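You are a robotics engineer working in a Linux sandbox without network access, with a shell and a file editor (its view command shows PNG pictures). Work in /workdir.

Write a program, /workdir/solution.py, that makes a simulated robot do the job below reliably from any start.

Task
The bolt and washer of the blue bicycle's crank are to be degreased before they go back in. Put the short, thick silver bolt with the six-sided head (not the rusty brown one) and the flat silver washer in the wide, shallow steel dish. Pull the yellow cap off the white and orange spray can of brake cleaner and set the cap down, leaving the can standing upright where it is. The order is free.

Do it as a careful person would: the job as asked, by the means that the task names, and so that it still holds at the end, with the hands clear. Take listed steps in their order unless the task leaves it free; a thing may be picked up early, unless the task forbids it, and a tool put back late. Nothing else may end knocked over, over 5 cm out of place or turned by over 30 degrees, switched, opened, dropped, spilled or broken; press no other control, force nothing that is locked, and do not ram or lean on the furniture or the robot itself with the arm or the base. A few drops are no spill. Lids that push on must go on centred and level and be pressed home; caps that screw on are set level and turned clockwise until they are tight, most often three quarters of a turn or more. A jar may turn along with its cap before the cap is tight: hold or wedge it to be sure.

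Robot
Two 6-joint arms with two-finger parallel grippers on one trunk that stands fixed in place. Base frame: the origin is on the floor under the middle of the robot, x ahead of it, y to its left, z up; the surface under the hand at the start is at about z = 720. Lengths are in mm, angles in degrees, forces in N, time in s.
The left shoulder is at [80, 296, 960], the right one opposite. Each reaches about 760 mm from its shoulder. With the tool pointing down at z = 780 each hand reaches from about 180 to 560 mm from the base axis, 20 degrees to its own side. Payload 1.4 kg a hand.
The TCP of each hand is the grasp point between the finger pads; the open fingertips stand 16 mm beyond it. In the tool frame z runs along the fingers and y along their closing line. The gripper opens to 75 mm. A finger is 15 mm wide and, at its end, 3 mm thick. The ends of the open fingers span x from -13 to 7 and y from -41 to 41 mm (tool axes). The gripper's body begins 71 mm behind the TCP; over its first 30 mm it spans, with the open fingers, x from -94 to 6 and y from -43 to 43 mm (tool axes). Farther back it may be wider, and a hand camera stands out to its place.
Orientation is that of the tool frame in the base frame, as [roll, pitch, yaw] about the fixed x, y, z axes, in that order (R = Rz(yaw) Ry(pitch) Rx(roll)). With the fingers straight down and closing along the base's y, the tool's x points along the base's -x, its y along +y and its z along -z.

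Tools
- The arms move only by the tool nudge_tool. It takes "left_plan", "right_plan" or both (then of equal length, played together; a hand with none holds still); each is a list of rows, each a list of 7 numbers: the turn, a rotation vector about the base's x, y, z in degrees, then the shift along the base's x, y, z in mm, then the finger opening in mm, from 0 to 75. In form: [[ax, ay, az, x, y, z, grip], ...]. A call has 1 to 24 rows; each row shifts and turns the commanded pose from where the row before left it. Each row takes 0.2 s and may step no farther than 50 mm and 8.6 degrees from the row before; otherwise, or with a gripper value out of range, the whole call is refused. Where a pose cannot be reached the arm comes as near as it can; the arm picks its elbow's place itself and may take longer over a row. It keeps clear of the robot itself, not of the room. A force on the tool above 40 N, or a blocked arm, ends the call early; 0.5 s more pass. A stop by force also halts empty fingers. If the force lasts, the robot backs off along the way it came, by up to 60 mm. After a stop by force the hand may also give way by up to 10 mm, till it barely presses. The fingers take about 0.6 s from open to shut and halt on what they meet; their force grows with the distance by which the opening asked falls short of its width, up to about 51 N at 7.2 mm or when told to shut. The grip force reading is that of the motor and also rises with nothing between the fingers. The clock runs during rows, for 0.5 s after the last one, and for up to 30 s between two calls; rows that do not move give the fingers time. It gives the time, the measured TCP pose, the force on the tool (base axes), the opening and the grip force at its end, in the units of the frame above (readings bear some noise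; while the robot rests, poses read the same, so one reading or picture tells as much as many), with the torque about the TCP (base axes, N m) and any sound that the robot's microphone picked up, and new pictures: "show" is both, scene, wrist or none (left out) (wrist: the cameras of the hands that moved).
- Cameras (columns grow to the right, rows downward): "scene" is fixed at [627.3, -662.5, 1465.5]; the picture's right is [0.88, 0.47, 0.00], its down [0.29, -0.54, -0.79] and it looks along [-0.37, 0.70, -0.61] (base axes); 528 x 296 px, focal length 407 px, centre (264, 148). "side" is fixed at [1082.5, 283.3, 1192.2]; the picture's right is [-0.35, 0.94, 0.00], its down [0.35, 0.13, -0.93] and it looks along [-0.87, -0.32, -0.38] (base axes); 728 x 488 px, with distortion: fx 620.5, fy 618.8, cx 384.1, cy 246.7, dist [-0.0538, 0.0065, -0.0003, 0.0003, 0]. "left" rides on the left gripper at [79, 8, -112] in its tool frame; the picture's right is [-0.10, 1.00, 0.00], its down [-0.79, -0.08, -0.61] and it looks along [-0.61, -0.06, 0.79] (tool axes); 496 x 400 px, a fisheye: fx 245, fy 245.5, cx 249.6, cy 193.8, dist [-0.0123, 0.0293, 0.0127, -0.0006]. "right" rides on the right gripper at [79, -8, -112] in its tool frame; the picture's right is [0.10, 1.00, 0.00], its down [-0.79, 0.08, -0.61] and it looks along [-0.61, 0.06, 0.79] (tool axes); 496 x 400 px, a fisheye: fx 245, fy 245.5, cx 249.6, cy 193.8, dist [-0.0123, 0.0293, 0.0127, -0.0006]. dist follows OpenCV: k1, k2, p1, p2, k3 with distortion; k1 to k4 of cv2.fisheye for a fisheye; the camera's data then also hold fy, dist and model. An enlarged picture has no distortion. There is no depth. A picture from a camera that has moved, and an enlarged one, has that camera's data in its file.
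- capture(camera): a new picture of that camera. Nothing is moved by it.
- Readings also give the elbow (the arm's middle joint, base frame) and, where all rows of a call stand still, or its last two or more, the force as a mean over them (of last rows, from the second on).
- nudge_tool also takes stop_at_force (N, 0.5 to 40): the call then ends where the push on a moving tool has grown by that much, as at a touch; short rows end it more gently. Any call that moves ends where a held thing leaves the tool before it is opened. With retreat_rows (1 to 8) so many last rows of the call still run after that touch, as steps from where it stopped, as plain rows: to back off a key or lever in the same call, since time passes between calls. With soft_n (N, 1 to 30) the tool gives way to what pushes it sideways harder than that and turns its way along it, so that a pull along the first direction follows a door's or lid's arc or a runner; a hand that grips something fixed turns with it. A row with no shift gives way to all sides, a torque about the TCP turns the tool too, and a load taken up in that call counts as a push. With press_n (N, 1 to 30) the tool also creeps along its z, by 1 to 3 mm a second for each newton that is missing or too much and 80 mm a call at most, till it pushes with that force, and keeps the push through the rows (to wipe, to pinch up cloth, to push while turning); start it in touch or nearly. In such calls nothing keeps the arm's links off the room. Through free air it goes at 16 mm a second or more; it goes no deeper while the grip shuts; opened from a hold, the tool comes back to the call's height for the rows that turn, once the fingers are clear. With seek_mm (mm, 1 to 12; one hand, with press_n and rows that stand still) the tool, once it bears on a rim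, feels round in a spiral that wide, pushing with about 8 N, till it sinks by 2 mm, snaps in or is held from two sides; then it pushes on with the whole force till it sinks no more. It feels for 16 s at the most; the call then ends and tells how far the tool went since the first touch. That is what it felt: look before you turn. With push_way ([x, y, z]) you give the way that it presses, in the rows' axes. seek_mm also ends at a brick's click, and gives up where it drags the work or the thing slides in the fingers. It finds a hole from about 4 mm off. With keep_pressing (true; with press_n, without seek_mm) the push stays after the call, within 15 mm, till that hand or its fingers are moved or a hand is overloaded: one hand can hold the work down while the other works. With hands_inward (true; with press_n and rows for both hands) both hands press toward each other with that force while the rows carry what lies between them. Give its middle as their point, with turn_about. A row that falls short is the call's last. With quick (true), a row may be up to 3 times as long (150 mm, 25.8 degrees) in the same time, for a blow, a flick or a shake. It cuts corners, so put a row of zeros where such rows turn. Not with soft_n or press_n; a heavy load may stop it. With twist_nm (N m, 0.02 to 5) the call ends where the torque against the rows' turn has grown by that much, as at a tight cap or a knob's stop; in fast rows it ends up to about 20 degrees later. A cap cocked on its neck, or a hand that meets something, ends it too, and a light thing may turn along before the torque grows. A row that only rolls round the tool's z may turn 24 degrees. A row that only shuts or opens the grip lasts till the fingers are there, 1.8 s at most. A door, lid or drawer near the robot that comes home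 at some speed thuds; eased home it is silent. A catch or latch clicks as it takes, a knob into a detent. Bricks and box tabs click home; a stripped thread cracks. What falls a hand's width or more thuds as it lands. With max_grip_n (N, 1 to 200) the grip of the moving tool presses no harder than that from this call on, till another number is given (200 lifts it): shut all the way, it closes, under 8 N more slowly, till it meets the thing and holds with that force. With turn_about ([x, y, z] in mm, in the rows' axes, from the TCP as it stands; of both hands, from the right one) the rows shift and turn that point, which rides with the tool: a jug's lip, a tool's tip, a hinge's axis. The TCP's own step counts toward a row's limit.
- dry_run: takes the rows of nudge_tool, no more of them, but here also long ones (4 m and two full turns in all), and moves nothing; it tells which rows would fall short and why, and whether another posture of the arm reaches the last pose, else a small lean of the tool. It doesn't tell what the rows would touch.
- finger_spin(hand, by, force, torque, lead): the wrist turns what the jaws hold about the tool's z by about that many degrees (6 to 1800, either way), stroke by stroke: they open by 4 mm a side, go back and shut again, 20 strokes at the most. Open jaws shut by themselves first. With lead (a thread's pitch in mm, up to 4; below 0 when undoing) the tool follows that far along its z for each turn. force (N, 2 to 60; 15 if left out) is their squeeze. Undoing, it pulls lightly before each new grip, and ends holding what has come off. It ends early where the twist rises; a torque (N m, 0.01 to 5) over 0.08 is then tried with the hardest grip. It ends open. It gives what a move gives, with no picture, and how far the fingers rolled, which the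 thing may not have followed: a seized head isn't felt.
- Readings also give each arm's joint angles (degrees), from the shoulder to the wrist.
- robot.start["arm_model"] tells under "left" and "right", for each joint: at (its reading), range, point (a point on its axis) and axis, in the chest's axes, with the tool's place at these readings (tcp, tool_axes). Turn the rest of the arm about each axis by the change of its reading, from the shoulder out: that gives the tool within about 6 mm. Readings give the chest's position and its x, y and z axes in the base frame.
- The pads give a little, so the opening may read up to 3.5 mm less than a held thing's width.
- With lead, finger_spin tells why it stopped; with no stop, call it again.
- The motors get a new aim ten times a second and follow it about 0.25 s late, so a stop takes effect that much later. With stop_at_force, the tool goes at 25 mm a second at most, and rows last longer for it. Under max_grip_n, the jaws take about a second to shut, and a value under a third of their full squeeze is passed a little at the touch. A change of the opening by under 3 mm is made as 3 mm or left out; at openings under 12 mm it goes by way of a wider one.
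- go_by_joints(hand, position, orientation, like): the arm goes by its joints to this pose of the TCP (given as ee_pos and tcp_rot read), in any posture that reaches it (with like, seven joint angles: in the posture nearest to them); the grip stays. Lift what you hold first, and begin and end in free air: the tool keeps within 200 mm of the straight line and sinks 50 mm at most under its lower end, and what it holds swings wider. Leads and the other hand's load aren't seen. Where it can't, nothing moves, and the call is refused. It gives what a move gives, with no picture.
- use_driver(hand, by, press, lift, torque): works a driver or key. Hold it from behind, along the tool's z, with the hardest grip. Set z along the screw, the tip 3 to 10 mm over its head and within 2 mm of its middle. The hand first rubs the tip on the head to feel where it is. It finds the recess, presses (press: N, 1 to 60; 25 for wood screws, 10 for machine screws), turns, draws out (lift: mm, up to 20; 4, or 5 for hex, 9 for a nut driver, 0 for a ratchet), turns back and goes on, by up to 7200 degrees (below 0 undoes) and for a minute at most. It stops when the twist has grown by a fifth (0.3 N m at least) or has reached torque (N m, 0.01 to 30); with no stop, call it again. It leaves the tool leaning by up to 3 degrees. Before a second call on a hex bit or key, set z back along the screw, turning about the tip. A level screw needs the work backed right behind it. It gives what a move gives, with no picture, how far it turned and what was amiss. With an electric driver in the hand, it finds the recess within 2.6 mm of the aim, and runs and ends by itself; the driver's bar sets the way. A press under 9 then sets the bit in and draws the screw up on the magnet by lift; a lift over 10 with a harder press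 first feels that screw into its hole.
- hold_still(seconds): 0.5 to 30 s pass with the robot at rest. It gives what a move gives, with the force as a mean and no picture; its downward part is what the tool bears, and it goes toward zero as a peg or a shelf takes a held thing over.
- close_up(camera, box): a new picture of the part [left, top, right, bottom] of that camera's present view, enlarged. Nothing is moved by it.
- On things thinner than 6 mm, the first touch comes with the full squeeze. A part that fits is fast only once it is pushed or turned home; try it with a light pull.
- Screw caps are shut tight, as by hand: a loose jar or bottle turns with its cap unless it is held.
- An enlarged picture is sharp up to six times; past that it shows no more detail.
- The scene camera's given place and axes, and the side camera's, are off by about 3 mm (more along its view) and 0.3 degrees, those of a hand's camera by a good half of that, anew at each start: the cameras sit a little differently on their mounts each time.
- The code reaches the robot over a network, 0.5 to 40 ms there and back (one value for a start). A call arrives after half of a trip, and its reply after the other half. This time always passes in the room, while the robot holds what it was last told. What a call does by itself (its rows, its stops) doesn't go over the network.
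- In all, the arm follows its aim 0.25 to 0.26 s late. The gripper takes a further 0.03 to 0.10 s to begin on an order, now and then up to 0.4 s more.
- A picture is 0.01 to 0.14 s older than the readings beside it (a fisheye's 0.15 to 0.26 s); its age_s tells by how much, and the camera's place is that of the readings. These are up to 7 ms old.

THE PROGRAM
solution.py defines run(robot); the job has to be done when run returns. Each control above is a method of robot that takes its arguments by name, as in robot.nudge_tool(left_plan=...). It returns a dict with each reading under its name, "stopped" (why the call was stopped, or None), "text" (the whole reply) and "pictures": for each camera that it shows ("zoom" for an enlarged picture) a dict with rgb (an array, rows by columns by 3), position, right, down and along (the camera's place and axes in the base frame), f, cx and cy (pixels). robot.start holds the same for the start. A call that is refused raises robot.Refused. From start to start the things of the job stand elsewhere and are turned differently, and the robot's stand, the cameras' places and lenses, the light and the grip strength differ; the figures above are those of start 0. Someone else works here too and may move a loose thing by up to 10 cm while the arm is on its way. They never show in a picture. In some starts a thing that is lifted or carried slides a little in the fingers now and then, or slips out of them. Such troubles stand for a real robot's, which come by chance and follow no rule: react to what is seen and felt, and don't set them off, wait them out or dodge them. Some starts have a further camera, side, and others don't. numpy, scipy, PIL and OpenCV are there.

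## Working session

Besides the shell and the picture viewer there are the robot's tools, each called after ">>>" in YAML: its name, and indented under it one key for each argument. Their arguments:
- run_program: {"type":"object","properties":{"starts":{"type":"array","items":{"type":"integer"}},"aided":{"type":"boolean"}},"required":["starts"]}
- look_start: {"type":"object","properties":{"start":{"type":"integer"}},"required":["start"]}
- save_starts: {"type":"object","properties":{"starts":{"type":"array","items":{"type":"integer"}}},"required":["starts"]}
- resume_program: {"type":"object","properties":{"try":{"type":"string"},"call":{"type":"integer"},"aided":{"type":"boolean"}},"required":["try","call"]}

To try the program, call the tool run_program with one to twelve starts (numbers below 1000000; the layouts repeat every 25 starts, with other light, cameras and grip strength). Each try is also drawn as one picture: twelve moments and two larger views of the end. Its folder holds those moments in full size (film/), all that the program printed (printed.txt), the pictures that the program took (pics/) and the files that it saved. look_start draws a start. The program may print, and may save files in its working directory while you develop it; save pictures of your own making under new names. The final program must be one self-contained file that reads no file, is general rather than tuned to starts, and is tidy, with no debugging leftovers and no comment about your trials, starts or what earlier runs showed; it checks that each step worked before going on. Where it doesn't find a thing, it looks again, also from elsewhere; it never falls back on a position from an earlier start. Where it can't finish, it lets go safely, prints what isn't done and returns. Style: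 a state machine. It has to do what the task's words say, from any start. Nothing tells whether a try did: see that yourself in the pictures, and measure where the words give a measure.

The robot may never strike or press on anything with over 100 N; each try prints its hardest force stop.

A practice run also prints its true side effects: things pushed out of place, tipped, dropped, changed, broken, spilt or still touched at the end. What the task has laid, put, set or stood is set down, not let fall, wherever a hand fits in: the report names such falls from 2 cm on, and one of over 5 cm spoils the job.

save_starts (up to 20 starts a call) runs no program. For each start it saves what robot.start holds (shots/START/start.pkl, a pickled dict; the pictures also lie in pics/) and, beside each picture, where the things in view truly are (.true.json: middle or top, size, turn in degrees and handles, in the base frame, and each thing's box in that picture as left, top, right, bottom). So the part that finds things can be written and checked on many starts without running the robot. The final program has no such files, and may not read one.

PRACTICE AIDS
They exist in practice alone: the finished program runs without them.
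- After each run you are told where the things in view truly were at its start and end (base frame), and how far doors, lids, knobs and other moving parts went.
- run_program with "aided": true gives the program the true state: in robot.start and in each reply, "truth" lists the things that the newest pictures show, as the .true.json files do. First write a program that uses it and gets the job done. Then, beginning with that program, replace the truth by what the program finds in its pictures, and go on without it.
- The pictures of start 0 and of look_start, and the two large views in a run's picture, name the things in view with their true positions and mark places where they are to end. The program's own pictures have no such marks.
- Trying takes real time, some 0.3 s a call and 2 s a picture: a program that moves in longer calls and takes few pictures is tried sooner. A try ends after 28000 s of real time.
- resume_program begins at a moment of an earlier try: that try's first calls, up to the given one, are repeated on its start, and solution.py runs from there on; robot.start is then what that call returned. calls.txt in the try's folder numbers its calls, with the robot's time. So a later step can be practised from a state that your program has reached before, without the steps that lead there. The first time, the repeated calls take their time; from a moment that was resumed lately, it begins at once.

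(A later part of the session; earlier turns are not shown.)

```bash
cd /workdir && sed -n '/STATE pull_cap/,/STATE survey/p' runs/031_start107/trace.txt | grep -v "track\|locate\|route" | sed -n '8,45p' | cut -c1-120 | grep -v "nudge left 2 .66[01]"; grep -n "option" runs/031_start1{07,06,19,16}/trace.txt | grep "79\. " | cut -c1-190; python3 - <<'EOF'
import pickle,json
EOF
grep -c . runs/031_start107/calls.txt; ls runs/031_start107/pics | head -3
```

```text
[271 282]    nudge right 2 [675.8 -22.8 875.8] F [-1.4  0.  -6.9] w 64.60 g 52.20 
[273 284]    nudge right 2 [675.7 -23.1 875.6] F [ 3.3  0.8 -5.3] w 64.60 g 51.40 
[275 286]    nudge right 2 [675.7 -22.9 875.5] F [ 1.5  0.  -6.3] w 64.60 g 51.90 
[277 288]    nudge right 2 [675.7 -23.4 875.4] F [ 2.1  1.1 -6.6] w 64.60 g 52.00 
[279 290]    nudge right 2 [675.3 -22.6 875. ] F [-6.3 -1.4 -5.1] w 64.60 g 52.30 
[281 291]    nudge right 2 [675.5 -23.1 875.2] F [ 0.9 -0.2 -6.3] w 64.60 g 51.70 
[283 293]    nudge right 2 [675.4 -23.2 875.3] F [ 4.4  0.4 -6. ] w 64.60 g 51.40 
[285 295]    nudge right 2 [675.4 -23.3 875.2] F [ 2.9  0.2 -7.3] w 64.60 g 51.30 
[287 297]    nudge right 2 [675.2 -23.4 875.2] F [ 3.4  0.6 -5.9] w 64.60 g 51.50 
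[289 299]    nudge right 2 [675.  -23.1 875.8] F [ 5.3  1.6 -6.4] w 64.60 g 51.90 
[289 299] TROUBLE the cap does not come off
[289 299] STATE recover
[290 300]    nudge right 4 [675.1 -23.6 875.6] F [ 5.5  1.1 -5.9] w 64.60 g 51.70 
[291 301]    nudge left 4 [660.3 -10.5 824.3] F [-2.1  1.2  1.1] w 65.00 g 51.80 
[292 303]    nudge left 3 [660.5 -10.7 824.6] F [ 1.4 -0.2 -0.3] w 74.90 g 0.40 
[293 305]    nudge left 10 [638.7  48.3 828.2] F [ 5.5 -1.  -2.4] w 74.90 g 0.20 
[294 306]    nudge right 4 [672.4 -23.5 876.2] F [-1.7  0.   1.1] w 64.60 g 51.50 
[295 308]    nudge right 3 [672.4 -24.3 876.5] F [ 0.3 -0.6  0.5] w 74.60 g 0.30 
[296 310]    nudge right 10 [650.2 -84.5 882.8] F [ 6.2  1.  -2.2] w 74.60 g 0.20 
[301 312]    nudge right 6 [ 571.6 -150.9  901.7] F [ 5.4  1.  -1. ] w 74.60 g 0.00 
[304 317]    nudge right 19 [ 293.4 -393.8  986.5] F [-3.6  2.  -3.4] w 74.60 g 0.00 
[307 320]    nudge left 6 [589.3 127.9 860.1] F [ 5.  -0.5 -1.6] w 74.90 g 0.00 
[310 322]    nudge left 6 [517.  197.  891.5] F [ 2.3 -1.  -0.9] w 74.90 g 0.00 
[313 324]    nudge left 6 [442.7 265.3 920.2] F [ 1.1 -0.4 -0.8] w 74.90 g 0.00 
[316 328]    nudge left 11 [296.7 398.6 984.6] F [-3.5 -1.8 -2.4] w 74.90 g 0.10 
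[316 328] STATE survey
[417 401] STATE pull_cap
[418 402]    nudge right 4 [656.9 -26.  812.7] F [-4.6 -0.6  2.3] w 65.30 g 51.40 
runs/031_start107/trace.txt:286:[210 188] option left 264.87 [656.5   -8.84 822.   -72.    79.     0.  ] [656.69 -29.18 886.87  72.    85.     0.  ]
runs/031_start107/trace.txt:287:[210 188] option right 263.88 [655.78 -29.5  822.    68.    79.     0.  ] [656.69  -9.42 886.87 -72.    85.     0.  ]
runs/031_start107/trace.txt:488:[371 348] option left 255.59 [641.24  -9.63 822.   -76.    79.     0.  ] [639.33 -29.67 890.58  64.    70.     0.  ]
runs/031_start107/trace.txt:489:[371 348] option right 270.55 [641.24 -30.97 822.    76.    79.     0.  ] [641.39 -10.22 886.87 -76.    85.     0.  ]
runs/031_start106/trace.txt:288:[214 184] option left 292.15 [475.5  -20.74 822.   -72.    79.     0.  ] [479.23 -40.7  894.26  92.    50.     0.  ]
runs/031_start106/trace.txt:289:[214 184] option right 293.88 [476.99 -42.03 822.    80.    79.     0.  ] [479.89 -21.75 894.26 -96.    50.     0.  ]
runs/031_start106/trace.txt:482:[364 340] option left 287.49 [515.52 -31.21 822.   -88.    79.     0.  ] [514.91 -51.65 894.26  84.    50.     0.  ]
runs/031_start106/trace.txt:483:[364 340] option right 283.10 [514.75 -53.14 822.    84.    79.     0.  ] [515.53 -31.71 888.18 -88.    80.     0.  ]
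runs/031_start119/trace.txt:298:[228 198] option left 294.85 [459.79 -29.77 822.   -80.    79.     0.  ] [462.69 -50.05 894.26  96.    50.     0.  ]
runs/031_start119/trace.txt:299:[228 198] option right 294.56 [459.79 -51.43 822.    80.    79.     0.  ] [462.69 -31.15 894.26 -96.    50.     0.  ]
runs/031_start119/trace.txt:484:[372 350] option left 288.22 [426.08 -25.61 822.   -92.    79.     0.  ] [422.14 -45.41 894.26  68.    50.     0.  ]
runs/031_start119/trace.txt:485:[372 350] option right 295.12 [423.04 -47.27 822.    76.    79.     0.  ] [ 427.35  -27.24  894.26 -100.     50.      0.  ]
runs/031_start116/trace.txt:278:[205 180] option left 286.98 [510.62  73.99 822.   -88.    79.     0.  ] [509.3   53.34 893.5   80.    55.     0.  ]
runs/031_start116/trace.txt:279:[205 180] option right 293.33 [509.85  52.06 822.    84.    79.     0.  ] [511.33  72.5  894.26 -92.    50.     0.  ]
runs/031_start116/trace.txt:463:[352 330] option left 287.03 [509.85  73.94 822.   -84.    79.     0.  ] [510.65  52.94 892.63  88.    60.     0.  ]
runs/031_start116/trace.txt:464:[352 330] option right 282.14 [511.38  52.01 822.    92.    79.     0.  ] [509.18  73.33 888.18 -80.    80.     0.  ]
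478
000_left.json
000_left.png
000_right.json
```

>>> save_starts:
  starts: [106,107,116,119]

```text
shots/106: start.pkl, pics/000_scene.true.json, pics/000_right.true.json, pics/000_left.true.json, pics/000_side.true.json
shots/107: start.pkl, pics/000_scene.true.json, pics/000_right.true.json, pics/000_left.true.json, pics/000_side.true.json
shots/116: start.pkl, pics/000_scene.true.json, pics/000_right.true.json, pics/000_left.true.json, pics/000_side.true.json
shots/119: start.pkl, pics/000_scene.true.json, pics/000_right.true.json, pics/000_left.true.json, pics/000_side.true.json
```

```bash
cd /workdir && wc -l parts/* && cat parts/10_geometry.py parts/20_pictures.py
```

```text
  111 parts/10_geometry.py
  221 parts/20_pictures.py
  317 parts/30_finding.py
  266 parts/40_arm.py
   80 parts/50_rig.py
  224 parts/55_room.py
  578 parts/60_job.py
 1797 total
"""Put the crank bolt and its washer in the steel dish and take the cap off the spray can.

The scene camera gives a top-down map of the speckled work top. Each picture of a hand camera is
laid on that map, which tells where the hand truly is, whatever its joints read. The things are
found by fitting their outlines to the pictures. A state machine (Job) then does the three parts.

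Lengths are in mm, angles in degrees. A stance is (x, y, z, heading, tilt, lean): the place of the
TCP, with the fingers raised by tilt from straight down toward heading, and leaning to its side.
"""
import copy
import itertools
import re
from dataclasses import dataclass, replace

import cv2
import numpy as np
from scipy import ndimage
from scipy.optimize import least_squares
from scipy.sparse.csgraph import dijkstra
from scipy.spatial.distance import cdist
from scipy.spatial.transform import Rotation

TABLE = 720.0
WORK_AREA = (190, 780, -420, 460)

CAN_RADIUS, CAP_FOOT, CAP_HEIGHT = 33.0, 130.0, 46.0
DISH_RADIUS, DISH_FLOOR_RADIUS, DISH_HEIGHT, DISH_FLOOR = 74.0, 63.0, 42.0, 13.0
WASHER_RADIUS, WASHER_HOLE, WASHER_HEIGHT = 11.0, 4.2, 2.0

OPEN = 75.0
SEEN_TIP = np.array([5.4, 2.4, 16.0])
UP = np.array([0.0, 0.0, 1.0])
FINGERS_DOWN = np.diag([-1.0, 1.0, -1.0])


class Trouble(Exception):
    """A step did not work out."""


# ---------------------------------------------------------------------------------- geometry

def pose(rotation, position):
    rotation = np.asarray(rotation, float)
    result = np.zeros(rotation.shape[:-2] + (4, 4))
    result[..., :3, :3], result[..., :3, 3], result[..., 3, 3] = rotation, position, 1.0
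    return result


def turn(vector):
    return Rotation.from_rotvec(np.array(vector, float), degrees=True).as_matrix()


def turn_between(first, second):
    relative = second[..., :3, :3] @ np.swapaxes(first[..., :3, :3], -1, -2)
    return Rotation.from_matrix(relative).as_rotvec(degrees=True)


def moved(base, change):
    """The pose turned about its own place by change[:3] and shifted by change[3:]."""
    return pose(turn(change[:3]) @ base[:3, :3], base[:3, 3] + change[3:])


def carry(frame, points):
    return points @ np.swapaxes(frame[..., :3, :3], -1, -2) + frame[..., None, :3, 3]


def stance_pose(stance):
    stance = np.asarray(stance, float)
    rotation = Rotation.from_euler("ZXY", stance[..., [3, 5, 4]] * (1, 1, -1), degrees=True)
    return pose(rotation.as_matrix() @ FINGERS_DOWN, stance[..., :3])


def pose_stance(frame):
    heading, lean, tilt = Rotation.from_matrix(frame[:3, :3] @ FINGERS_DOWN).as_euler("ZXY", degrees=True)
    return np.r_[frame[:3, 3], heading, -tilt, lean]


def shifted(stance, ahead=0.0, aside=0.0, up=0.0):
    """The stance moved along its heading, to the left of it and upward."""
    result = np.array(stance, float)
    heading = np.radians(result[..., 3])
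    result[..., 0] += ahead * np.cos(heading) - aside * np.sin(heading)
    result[..., 1] += ahead * np.sin(heading) + aside * np.cos(heading)
    result[..., 2] += up
    return result


def level_way(stance):
    return np.array([np.cos(np.radians(stance[3])), np.sin(np.radians(stance[3])), 0.0])


def apart(first, second):
    return np.linalg.norm(first[..., :2] - second[..., :2], axis=-1)


def circle(radius, count):
    angles = np.linspace(0, 2 * np.pi, count, endpoint=False)
    return radius * np.column_stack([np.cos(angles), np.sin(angles), 0 * angles])


def grid(area, step, z=TABLE):
    xs, ys = np.arange(area[0], area[1], step), np.arange(area[2], area[3], step)
    points = np.empty((len(xs), len(ys), 3), np.float32)
    points[..., 0], points[..., 1], points[..., 2] = xs[:, None], ys[None], z
    return points


def around(centre, reach):
    return centre[0] - reach, centre[0] + reach, centre[1] - reach, centre[1] + reach


# ---------------------------------------------------------------------------------- pictures

def blur(image, sigma):
    return cv2.GaussianBlur(image, (0, 0), sigma)


def log_grey(rgb):
    return np.log(cv2.cvtColor(rgb, cv2.COLOR_RGB2GRAY).astype(np.float32) + 12)


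class View:
    """A picture with its camera's lens and pose; free marks the pixels that no finger hides."""

    def __init__(self, picture):
        self.rgb = np.ascontiguousarray(picture["rgb"][..., :3], np.uint8)
        self.size = np.array(self.rgb.shape[1::-1])
        self.focal = np.array([picture["f"], picture.get("fy", picture["f"])], float)
        self.centre = np.array([picture["cx"], picture["cy"]], float)
        self.fisheye = picture["dist"] if picture.get("model") == "fisheye" else None
        axes = np.column_stack([picture["right"], picture["down"], picture["along"]])
        self.pose = pose(Rotation.from_matrix(axes).as_matrix(), picture["position"])
        self.located = False
        self.free = np.ones(self.rgb.shape[:2], np.uint8)
        if self.fisheye is not None:
            self.free = cv2.circle(0 * self.free, self.centre.astype(int).tolist(), 255, 1, -1)

    @property
    def place(self):
        return self.pose[:3, 3]

    def project(self, points):
        local = (points - self.place) @ self.pose[:3, :3]
        if self.fisheye is None:
            scale = 1 / np.maximum(local[..., 2], 1.0)
        else:
            radius = np.hypot(local[..., 0], local[..., 1]) + 1e-6
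            angle = np.arctan2(radius, local[..., 2])
            scale = angle * np.polyval([*self.fisheye[3::-1], 1.0], angle ** 2) / radius
        return local[..., :2] * scale[..., None] * self.focal + self.centre

    def sees(self, pixels):
        inside = np.all((pixels > 1) & (pixels < self.size - 2), -1)
        index = np.clip(pixels, 0, self.size - 1).astype(int)
        return inside & (self.free[index[..., 1], index[..., 0]] > 0)

    def shows(self, point, radius):
        """The share of a disc about the point that is in sight."""
        return self.sees(self.project(point + np.vstack([circle(radius, 8), circle(radius / 2, 4)]))).mean()

    def sample(self, image, points):
        """The image's values at a two-dimensional array of points, and which of them are seen."""
        pixels = self.project(points).astype(np.float32)
        return cv2.remap(image, pixels, None, cv2.INTER_LINEAR), self.sees(pixels)

    def recast(self, points, change):
        """Where the rays to these points would meet the top if the camera were moved by change."""
        rays, place = (points - self.place) @ turn(change[:3]).T, self.place + change[3:]
        return place + rays * (TABLE - place[2]) / rays[:, 2:]

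    def pixel_size(self, points):
        return np.linalg.norm(points - self.place, axis=-1) / self.focal[0]

    def hide(self, parts, border):
        """Mark the convex bodies as hiding what lies behind them."""
        hidden = np.zeros_like(self.free)
        for points in parts:
            pixels = np.clip(self.project(points), -5000, 5000).astype(np.int32)
            cv2.fillConvexPoly(hidden, cv2.convexHull(pixels), 1)
        self.free[cv2.dilate(hidden, np.ones((2 * border + 1,) * 2, np.uint8)) > 0] = 0


def tile_boxes(view, points, zoom):
    """Boxes of a view that, enlarged by zoom, cover these points."""
    pixels = view.project(points)
    pixels = pixels[view.sees(pixels)]
    size = (view.size if view.fisheye is None else np.full(2, view.size[0])) / zoom
    boxes = []
    while len(pixels):
        band = pixels[:, 1] < pixels[:, 1].min() + 0.85 * size[1]
        covered = band & (pixels[:, 0] < pixels[band, 0].min() + 0.85 * size[0])
        corner = np.clip((pixels[covered].min(0) + pixels[covered].max(0) - size) / 2, 0, view.size - size)
        boxes.append(np.r_[corner, corner + size].astype(int).tolist())
        pixels = pixels[~covered]
    return boxes


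class TableMap:
    """The work top's speckle seen from above, at one pixel to the millimetre."""

    AREA = (150, 900, -600, 600)
    PASSES = ((2, 15, 30, 12, 5.0), (2, 12, 7, 10, 2.5), (1, 18, 5, 18, 1.0))

    def __init__(self, tiles):
        self.points = grid(self.AREA, 1)
        self.speckle = np.zeros(self.points.shape[:2], np.float32)
        self.known = np.zeros(self.speckle.shape, bool)
        for tile in tiles:
            speckle, seen = self.flatten(tile, 1)
            self.speckle[seen & ~self.known] = speckle[seen & ~self.known]
            self.known |= seen
        self.layers = [(self.speckle.copy(), self.known.copy(), tiles[0].place)]
        self.first_layers = []
        self.level = np.zeros(self.speckle.shape, np.float32)
        self.unlike = np.ones(self.speckle.shape, np.float32)

    def flatten(self, view, step):
        points = self.points[::step, ::step]
        grey, seen = view.sample(log_grey(view.rgb), points)
        distance = np.linalg.norm(points - view.place, axis=-1)
        seen &= distance ** 2 / (view.place[2] - TABLE) / view.focal[0] < 5
        weight = seen.astype(np.float32)
        fine, coarse = (blur(grey * weight, size / step) / (blur(weight, size / step) + 1e-4)
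                        for size in (1.5, 9.0))
        return np.tanh((fine - coarse) / 0.12) * weight, seen

    def renew(self):
        """Forget where the top was bare, since things may have moved."""
        self.first_layers = self.first_layers or self.layers[1:]
        del self.layers[1:]
        self.unlike[:] = 1

    def add(self, view):
        """Take in a located view. Where two views agree, they show the top itself."""
        speckle, seen = self.flatten(view, 1)
        fresh = seen & (self.level < 0.5) & (~self.known | (len(self.layers) > 1))
        self.speckle[fresh] = speckle[fresh]
        self.known |= seen
        for other, other_seen, other_place in self.layers:
            energy = blur(speckle ** 2, 7) * blur(other ** 2, 7)
            agreement = blur(speckle * other, 7) / np.sqrt(energy + 1e-6) * (seen & other_seen)
            better = agreement > np.maximum(self.level, 0.5)
            self.speckle[better] = (speckle[better] + other[better]) / 2
            self.level = np.maximum(self.level, agreement)
            if np.linalg.norm(view.place - other_place) > 200:
                self.unlike = np.minimum(self.unlike, unlikeness(speckle, other, seen & other_seen, 1.0))
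        self.layers.append((speckle, seen, view.place))

    def match(self, view, step, half, search, stride):
        """Pairs of points: where patches of the view seem to lie, and where the map has them."""
        speckle, seen = self.flatten(view, step)
        reference, known = self.speckle[::step, ::step], self.known[::step, ::step]
        usable = (cv2.blur(seen.astype(np.float32), (2 * half + 1,) * 2) > 0.8) & known
        wide, pairs = half + search, []
        for i, j in itertools.product(*(range(wide, n - wide, stride) for n in speckle.shape)):
            if not usable[i, j]:
                continue
            fit = cv2.matchTemplate(reference[i - wide:i + wide + 1, j - wide:j + wide + 1],
                                    speckle[i - half:i + half + 1, j - half:j + half + 1],
                                    cv2.TM_CCOEFF_NORMED)
            _, best, _, (b, a) = cv2.minMaxLoc(fit)
            if best > 0.4 and 0 < a < 2 * search and 0 < b < 2 * search:
                offset = [a + peak_offset(*fit[a - 1:a + 2, b]), b + peak_offset(*fit[a, b - 1:b + 2])]
                seeming = self.points[i * step, j * step]
                pairs.append([seeming, seeming + step * np.r_[np.array(offset) - search, 0]])
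        return np.array(pairs, float).reshape(-1, 2, 3)

    def locate(self, view, roughly_known):
        """Correct the view's pose so that its picture lies on the map; tell whether that worked."""
        trial = copy.copy(view)
        for step, half, search, stride, tolerance in self.PASSES[roughly_known:]:
            pairs = self.match(trial, step, half, search, stride)
            if len(pairs) < 12:
                return False
            _, good = cv2.findHomography(pairs[:, 0, :2], pairs[:, 1, :2], cv2.RANSAC, tolerance)
            if good is None or good.sum() < 12:
                return False
            pairs = pairs[good.ravel() > 0]

            def misfit(change):
                hits = trial.recast(pairs[:, 0], change)
                return np.r_[(hits - pairs[:, 1])[:, :2].ravel(), 0.02 * change]

            fit = least_squares(misfit, np.zeros(6), loss="soft_l1", f_scale=tolerance / 3)
            trial.pose = moved(trial.pose, fit.x)
        doubt = np.sqrt(np.diag(np.linalg.inv(fit.jac.T @ fit.jac)))
        if len(pairs) < 20 or doubt[:3].max() > 1.0:
            return False
        view.pose = trial.pose
        return True

    def scene_error(self, scene, views):
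        """The turn of the scene camera that makes its map agree best with located views."""
        matches = [self.match(view, *self.PASSES[-1][:4]) for view in views]
        matches = [pairs[np.linalg.norm(pairs[:, 0] - pairs[:, 1], axis=1) < 1.5] for pairs in matches]

        def misfit(changes):
            back = np.r_[-changes[:3], 0, 0, 0]
            gaps = [scene.recast(view.recast(pairs[:, 0], change), back) - pairs[:, 1]
                    for view, pairs, change in zip(views, matches, changes[3:].reshape(-1, 6))]
            return np.r_[np.vstack(gaps)[:, :2].ravel(), changes[:3]]

        fit = least_squares(misfit, np.zeros(3 + 6 * len(views)), loss="soft_l1", f_scale=0.5)
        return np.r_[fit.x[:3], 0, 0, 0]

    def changes(self):
        """How much the top differs from what the first views from the same places showed."""
        scores = [unlikeness(speckle, first, seen & first_seen, 0.0)
                  for (speckle, seen, place), (first, first_seen, first_place)
                  in itertools.product(self.layers, self.first_layers) if np.linalg.norm(place - first_place) < 30]
        return np.sort(scores + [0 * self.unlike], 0)[-3:].mean(0)

    def bumps(self):
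        """How much each place stands out from a bare top around it."""
        ring = cv2.circle(np.zeros((65, 65), np.uint8), (32, 32), 30, 1, 3)
        return self.unlike - cv2.dilate(self.unlike, ring)

    def highest(self, values, places, radius):
        """The highest of the values, which cover the map, within radius of each of the places."""
        disc = cv2.getStructuringElement(cv2.MORPH_ELLIPSE, (2 * int(radius) + 1,) * 2)
        index = (np.atleast_2d(places)[:, :2] - [self.AREA[0], self.AREA[2]]).T
        return ndimage.map_coordinates(cv2.dilate(values, disc), index, order=0, mode="nearest")


def unlikeness(first, second, seen, unseen):
    return np.sqrt(blur(np.where(seen, blur(first - second, 1.5) ** 2, unseen), 4))


def peak_offset(before, peak, after):
    return 0.5 * (before - after) / (before - 2 * peak + after - 1e-9)
```

```bash
cd /workdir && cat parts/40_arm.py parts/50_rig.py
```

```text
# ---------------------------------------------------------------------------------- the arms

FINGER_PROFILE = ((16, -5, 3), (8, -12, 5), (-2, -21, 7), (-13, -31, 12), (-25, -42, 18),
                  (-36, -55, 23), (-45, -72, 28), (-52, -94, 29))
HAND_BALLS = np.array(
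    [(x, y, z, 0) for x in np.linspace(-94, 7, 7) for y in np.linspace(-45, 45, 7) for z in (-55, -82)]
    + [(-88, 0, -98, 16), (-44, 0, -95, 32), (-44, 0, -120, 32), (88, 0, -120, 19)]
    + [(x, 0, -121, 8) for x in (0, 20, 40, 60)], float)


def finger_points(opening, side):
    """Points on one finger in the tool frame; its profile gives (z, least x, thickness)."""
    return np.array([(x, side * (opening / 2 + y), z) for z, least, thick in FINGER_PROFILE
                     for x in np.linspace(least, 7, int((7 - least) / 14) + 2) for y in (0, thick)])


def hand_parts(opening):
    palm = HAND_BALLS[HAND_BALLS[:, 3] == 0, :3]
    stem = np.vstack([circle(32, 12) + (-44, 0, z) for z in (-82, -100, -130, -160)])
    fingers = [finger_points(opening, side) for side in (-1, 1)]
    return [palm, stem] + [f[f[:, 2] >= -13] for f in fingers] + [f[f[:, 2] <= -13] for f in fingers]


def hand_balls(opening):
    """Balls (x, y, z, radius) that hold the hand, the fingers last, in the tool frame."""
    fingers = np.vstack([finger_points(opening, side) for side in (-1, 1)])
    return np.vstack([HAND_BALLS, np.pad(fingers, ((0, 0), (0, 1)))])


def pinching(point, angles, depth):
    """Stances with these angles in which the lowest depth mm of the fingers flank a point."""
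    x, z = np.mgrid[-21:6.6:0.25, -2:16.1:0.25]
    blade = x >= np.interp(z, *np.array(FINGER_PROFILE)[::-1, :2].T)
    tilts, index = np.unique(np.radians(angles[:, 1]), return_inverse=True)
    sin, cos = np.sin(tilts)[:, None], np.cos(tilts)[:, None]
    ahead, up = z[blade] * sin - x[blade] * cos, -z[blade] * cos - x[blade] * sin
    low = up < up.min(1, keepdims=True) + depth
    ahead, up, lean = ((ahead * low).sum(1) / low.sum(1))[index], up.min(1)[index], np.radians(angles[:, 2])
    stances = np.column_stack([np.tile(point, (len(angles), 1)), angles])
    return shifted(stances, ahead=-ahead, aside=up * np.sin(lean), up=-up * np.cos(lean))


class Kinematics:
    """A six-joint arm: a turntable, three pitch joints, then the wrist's yaw and roll."""

    JOINTS = [0, 1, 3, 4, 5, 6]
    SQUARE = np.array([0.0, 0.0, 90.0, 0.0, 90.0, 0.0])

    def __init__(self, model, chest):
        self.at = np.array(model["at"])[self.JOINTS]
        self.limits = np.array(model["range"])[self.JOINTS]
        self.pivots = np.array(model["point"])[self.JOINTS] + chest
        self.axes = np.array(model["axis"])[self.JOINTS]
        self.tool = pose(Rotation.from_matrix(np.array(model["tool_axes"]).T).as_matrix(),
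                         np.array(model["tcp"]) + chest)
        links = self.links(self.SQUARE[None])[:, 0]
        pivots = np.array([carry(link, pivot[None])[0] for link, pivot in zip(links, self.pivots)])
        axes = np.einsum("nij,nj->ni", links[:, :3, :3], self.axes)
        flat = pivots[:, 0] + 1j * pivots[:, 2]
        self.base = pivots[0, :2]
        self.shoulder = flat[1] - self.base[0]
        self.upper, self.fore = flat[2] - flat[1], flat[3] - flat[2]
        self.stretched = self.SQUARE[2] + np.degrees(np.angle(self.fore / self.upper))
        self.wrist_length = pivots[4, 0] - pivots[3, 0]
        self.wrist = carry(np.linalg.inv(links[5] @ self.tool), np.r_[pivots[4, :2], pivots[5, 2]][None])
        self.signs = np.sign([axes[0, 2], axes[1, 1], axes[2, 1], axes[3, 1], axes[4, 2], axes[5, 0]])

    def links(self, joints):
        frame, frames = np.eye(4), []
        for pivot, axis, change in zip(self.pivots, self.axes, (joints - self.at).T):
            rotation = turn(change[:, None] * axis)
            frame = frame @ pose(rotation, pivot - rotation @ pivot)
            frames.append(frame)
        return np.array(frames)

    def forward(self, joints):
        return self.links(joints)[5] @ self.tool

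    def levers(self, joints):
        """The TCP's shift (m) and turn (radians) for each radian of each joint."""
        links = self.links(joints[None])[:, 0]
        pivots = carry(links, self.pivots[:, None])[:, 0]
        axes = np.einsum("nij,nj->ni", links[:, :3, :3], self.axes)
        return np.hstack([np.cross(axes, (links[5] @ self.tool)[:3, 3] - pivots) / 1000, axes])

    def inverse(self, frames):
        """The joints for these tool poses, and balls that hold the arm; it stretches toward what is too far."""
        wrist = carry(frames, self.wrist)[:, 0]
        outward = wrist[:, 0] - self.base[0] + 1j * (wrist[:, 1] - self.base[1])
        swing = np.angle(outward)
        local = np.swapaxes(turn(np.outer(np.degrees(swing), [0, 0, 1])), 1, 2) @ frames[:, :3, :3]
        pitch, yaw = np.arctan2(-local[:, 2, 2], local[:, 0, 2]), np.arcsin(np.clip(local[:, 1, 2], -1, 1))
        roll = np.arctan2(local[:, 1, 0], local[:, 1, 1])
        forward = np.exp(-1j * pitch)
        hand = abs(outward) + 1j * wrist[:, 2]
        span = hand - self.wrist_length * forward - self.shoulder
        upper, fore = abs(self.upper), abs(self.fore)
        cosine = (upper ** 2 + abs(span) ** 2 - fore ** 2) / (2 * upper * abs(span))
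        elbow = upper * np.exp(1j * (np.angle(span) + np.arccos(np.clip(cosine, -1, 1))))
        first, second = -np.angle(elbow / self.upper), -np.angle((span - elbow) / self.fore)
        angles = np.column_stack([swing, first, second - first, pitch - second, yaw, roll])
        middles = [hand, hand + 45j * forward, hand - self.wrist_length * forward / 2]
        middles += [self.shoulder + elbow + share * (span - elbow) for share in (1, 0.8, 0.6, 0.4, 0.2, 0)]
        middles = np.column_stack(middles)
        level = middles.real * np.exp(1j * swing)[:, None]
        radii = np.broadcast_to([38.0, 44.0, 42.0, 50.0] + [42.0] * 5, level.shape)
        balls = np.stack([level.real + self.base[0], level.imag + self.base[1], middles.imag, radii], -1)
        return self.SQUARE + self.signs * np.degrees(angles), balls


class Arm:
    """One arm: its readings, what the pictures tell of their error, and its moves."""

    PRIOR = np.r_[[3.0] * 6, [0.4] * 3, 6.0, 6.0, 1.5]
    STIFFNESS = np.array([80.0, 80.0, 80.0, 10.0, 10.0, 10.0])
    PIVOT = pose(np.eye(3), [450.0, 0.0, TABLE])

    def __init__(self, rig, name):
        start = rig.robot.start
        self.rig, self.name, self.side = rig, name, 1 if name == "left" else -1
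        self.model = Kinematics(start["arm_model"][name], np.array(start["chest position"]))
        self.mount = np.linalg.inv(self.reading) @ View(start["pictures"][name]).pose
        self.offsets, self.frame = np.zeros(6), np.eye(4)
        self.sightings = []
        self.aim, self.grip = self.modelled, OPEN
        self.load = np.zeros((0, 4))

    @property
    def reading(self):
        angles = self.rig.state[self.name + "_tcp_rot"]
        return pose(Rotation.from_euler("xyz", angles, degrees=True).as_matrix(),
                    self.rig.state[self.name + "_ee_pos"])

    @property
    def width(self):
        return self.rig.state[self.name + "_gripper_width"]

    @property
    def holds(self):
        return len(self.load) > 0 and self.width > 0.7

    @property
    def joints(self):
        return self.model.inverse(self.reading[None])[0][0]

    @property
    def modelled(self):
        return self.model.forward(self.joints[None])[0]

    @property
    def pose(self):
        return self.frame @ self.model.forward(self.joints[None] + self.offsets)[0]

    @property
    def stance(self):
        return pose_stance(self.pose)

    def learn(self, true_pose):
        """Fit the joints' offsets to all sightings, and make the newest one hold exactly."""
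        self.sightings.append((self.joints, true_pose))
        joints, seen = (np.array(column) for column in zip(*self.sightings))

        def misfit(errors):
            frame = moved(self.PIVOT, errors[6:]) @ np.linalg.inv(self.PIVOT)
            expected = frame @ self.model.forward(joints + errors[:6])
            return np.r_[(expected - seen)[:, :3, 3].ravel(), 4 * turn_between(seen, expected).ravel(),
                         errors / self.PRIOR]

        self.offsets = least_squares(misfit, np.r_[self.offsets, np.zeros(6)], loss="soft_l1").x[:6]
        self.frame = true_pose @ np.linalg.inv(self.model.forward(joints[-1:] + self.offsets)[0])

    def remount(self, error):
        """Take the camera to sit elsewhere on the hand, by this much in the tool frame."""
        self.mount = pose(np.eye(3), error) @ self.mount
        if self.sightings:
            self.sightings = [(joints, seen @ pose(np.eye(3), -error)) for joints, seen in self.sightings]
            self.frame = self.pose @ pose(np.eye(3), -error) @ np.linalg.inv(self.pose) @ self.frame

    def solve(self, frames):
        """For true poses: the joints to ask for, how far they are from any limit, the arm's balls."""
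        joints, balls = self.model.inverse(np.linalg.inv(self.frame) @ frames)
        joints = joints - self.offsets
        spare = np.minimum(joints - self.model.limits[:, 0], self.model.limits[:, 1] - joints).min(1)
        balls[..., :3] = carry(self.frame, balls[..., :3])
        return joints, np.minimum(spare, (joints[:, 2] - self.model.stretched - 12) / 2), balls

    def balls(self, frames, opening):
        """Balls that hold the arm, the hand and its load at these poses, and the joints' leeway."""
        _, leeway, arm = self.solve(frames)
        hand = np.vstack([hand_balls(opening), self.load])
        radii = np.broadcast_to(hand[:, 3:], (len(frames), len(hand), 1))
        return np.concatenate([arm, np.dstack([carry(frames, hand[:, :3]), radii])], 1), leeway

    def lowest(self, stances, opening):
        """The height of the lowest point of the fingers and their load in these stances."""
        points = np.vstack([hand_balls(opening)[len(HAND_BALLS):], self.load])[:, :3]
        return carry(stance_pose(stances), points)[..., 2].min(1)

    def rows(self, start, joints, step):
        """Rows that lead from a pose, given as the readings do, through these postures."""
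        rows = []
        for frame in self.model.forward(joints):
            change = np.r_[turn_between(start, frame), frame[:3, 3] - start[:3, 3]]
            count = int(max(np.linalg.norm(change[:3]) / 7, np.linalg.norm(change[3:]) / step)) + 1
            rows += [np.r_[change / count, self.grip].tolist()] * count
            start = frame
        return rows

    def still(self, count):
        return [[0.0] * 6 + [float(self.grip)]] * count

    def play(self, rows, **options):
        for first in range(0, len(rows), 24):
            self.rig.nudge({self: rows[first:first + 24]}, **options)

    def move(self, stances, step=30.0):
        self.play(self.rows(self.aim, self.solve(stance_pose(np.atleast_2d(stances)))[0], step) + self.still(1))
        if np.linalg.norm((self.aim - self.modelled)[:3, 3]) > 30:
            raise Trouble(f"the {self.name} hand fell short of its place")

    def creep(self, stance, way=-UP, beyond=0.0):
        """Close in on the stance along a way, or pass it by beyond; tell whether the hand met something.

        The steps never turn back, so the joints' friction stays on one side, and each of them
        takes up a part of the error across the way.
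        """
        goal, distances = stance_pose(stance), []
        for _ in range(40):
            here = self.pose
            error, twist = goal[:3, 3] - here[:3, 3], turn_between(here, goal)
            distances.append(error @ way)
            trace("creep", self.name, error, twist)  #DBG
            if distances[-1] + beyond < 0.8:
                return False
            if len(distances) > 3 and distances[-4] - distances[-1] < 1.2:
                return True
            ahead = min(np.clip(distances[-1] / 3, 2.5, 8.0), max(distances[-1] + beyond, 1.5))
            across = error - distances[-1] * way
            change = np.r_[0.5 * twist * (abs(twist) > 0.8), ahead * way + 0.6 * across]
            self.play(self.rows(self.modelled, self.solve(moved(here, change)[None])[0], 5.0) + self.still(1))
        raise Trouble(f"the {self.name} hand does not get to its place")

    def strain(self, joints, force=0 * UP, torque=0 * UP):
        """Push and twist from this posture, by asking each soft joint as far beyond it as that takes."""
        asked = joints + np.degrees(self.model.levers(joints) @ np.r_[force, torque] / self.STIFFNESS)
        asked = np.clip(asked, self.model.limits[:, 0] + 1, self.model.limits[:, 1] - 1)
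        self.play(self.rows(self.aim, asked[None], 10.0) + self.still(1))

        if opening != self.grip:
            self.grip = opening
            self.play(self.still(3))

    def take(self, points, grasp):
        """Count these points as the hand's load; grasp is the pose in which it gripped them."""
        self.load = np.pad(carry(np.linalg.inv(grasp), points), ((0, 0), (0, 1)))

    def let_go(self, opening):
        """Stop pressing, open the fingers and tell where the load is."""
        place = carry(self.pose, self.load[:, :3]).mean(0) if len(self.load) else self.pose[:3, 3]
        self.load = self.load[:0]
        self.strain(self.joints)
        self.set_grip(opening)
        return place


class Rig:
    """The robot with its newest readings, its two arms and its cameras."""

    def __init__(self, robot):
        self.robot, self.state = robot, dict(robot.start)
        self.scene = View(robot.start["pictures"]["scene"])
        self.left, self.right = Arm(self, "left"), Arm(self, "right")
        self.arms = (self.left, self.right)
        self.scene_error = np.zeros(6)
        self.map, self.sounds = None, set()

    def other(self, arm):
        return self.left if arm is self.right else self.right

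    def nudge(self, plans, **options):
        """Play rows for one arm or both, and keep track of the poses that they command."""
        reply = self.robot.nudge_tool(**{arm.name + "_plan": rows for arm, rows in plans.items()}, **options)
        self.state.update(reply)
        self.sounds.update(re.findall(r"\w+", " ".join(re.findall("heard: (.*)", reply["text"]))))
        for arm, rows in plans.items():
            for row in rows:
                arm.aim = moved(arm.aim, np.array(row[:6]))
        hindrance = reply["stopped"] or ("out of reach" in reply["text"] and "a pose is out of reach")
        if hindrance:
            for arm in self.arms if reply["stopped"] else plans:
                arm.aim = arm.modelled
            raise Trouble(f"a move was stopped: {hindrance}")

    def enlarge(self, camera, box):
        return View(self.robot.close_up(camera=camera, box=box)["pictures"]["zoom"])

    def scene_view(self):
        view = View(self.robot.capture(camera="scene")["pictures"]["scene"])
        view.pose = moved(view.pose, self.scene_error)
        return view

    def scene_tiles(self, area, zoom, height=0.0):
        points = grid(area, 8, TABLE + height).reshape(-1, 3)
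        tiles = [self.enlarge("scene", box) for box in tile_boxes(self.scene, points, zoom)]
        for tile in tiles:
            tile.pose = moved(tile.pose, self.scene_error)
        return tiles

    @staticmethod
    def as_hand_view(arm, view, border):
        view.pose = arm.pose @ arm.mount
        view.hide([carry(arm.pose, part) for part in hand_parts(arm.width)], border)
        return view

    def locate(self, arm, view):
        """Learn from a picture of its camera where the hand truly is; tell whether that worked."""
        self.as_hand_view(arm, view, 5)
        located = (bool(arm.sightings) and self.map.locate(view, True)) or self.map.locate(view, False)
        seen = view.pose @ np.linalg.inv(arm.mount)
        trace("locate", arm.name, located, seen[:3, 3], seen[:3, 3] - arm.pose[:3, 3], turn_between(arm.pose, seen))  #DBG
        if located:
            arm.learn(seen)
        return located

    def look(self, arm):
        self.state.update(self.robot.capture(camera=arm.name))
        view = View(self.state["pictures"][arm.name])
        view.located = self.locate(arm, view)
        return view

    def hand_tiles(self, arm, view, area, zoom):
        """Enlarged pictures of the part of the area that the hand's camera sees well."""
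        points = grid(area, 8).reshape(-1, 3)
        points = points[(view.pixel_size(points) < 2.2) & (unit(points - view.place) @ view.pose[:3, 2] > 0.6)]
        return [self.as_hand_view(arm, self.enlarge(arm.name, box), 8) for box in tile_boxes(view, points, zoom)]

    def fingertip_view(self, arm):
        view = View(self.robot.start["pictures"][arm.name])
        view.pose = arm.mount
        tips = view.project(np.array([[x, y, 16.0] for x in (-12, 24) for y in (-52, 52)]))
        view = self.enlarge(arm.name, np.r_[tips.min(0), tips.max(0)].astype(int).tolist())
        view.pose = arm.mount
        return view
```

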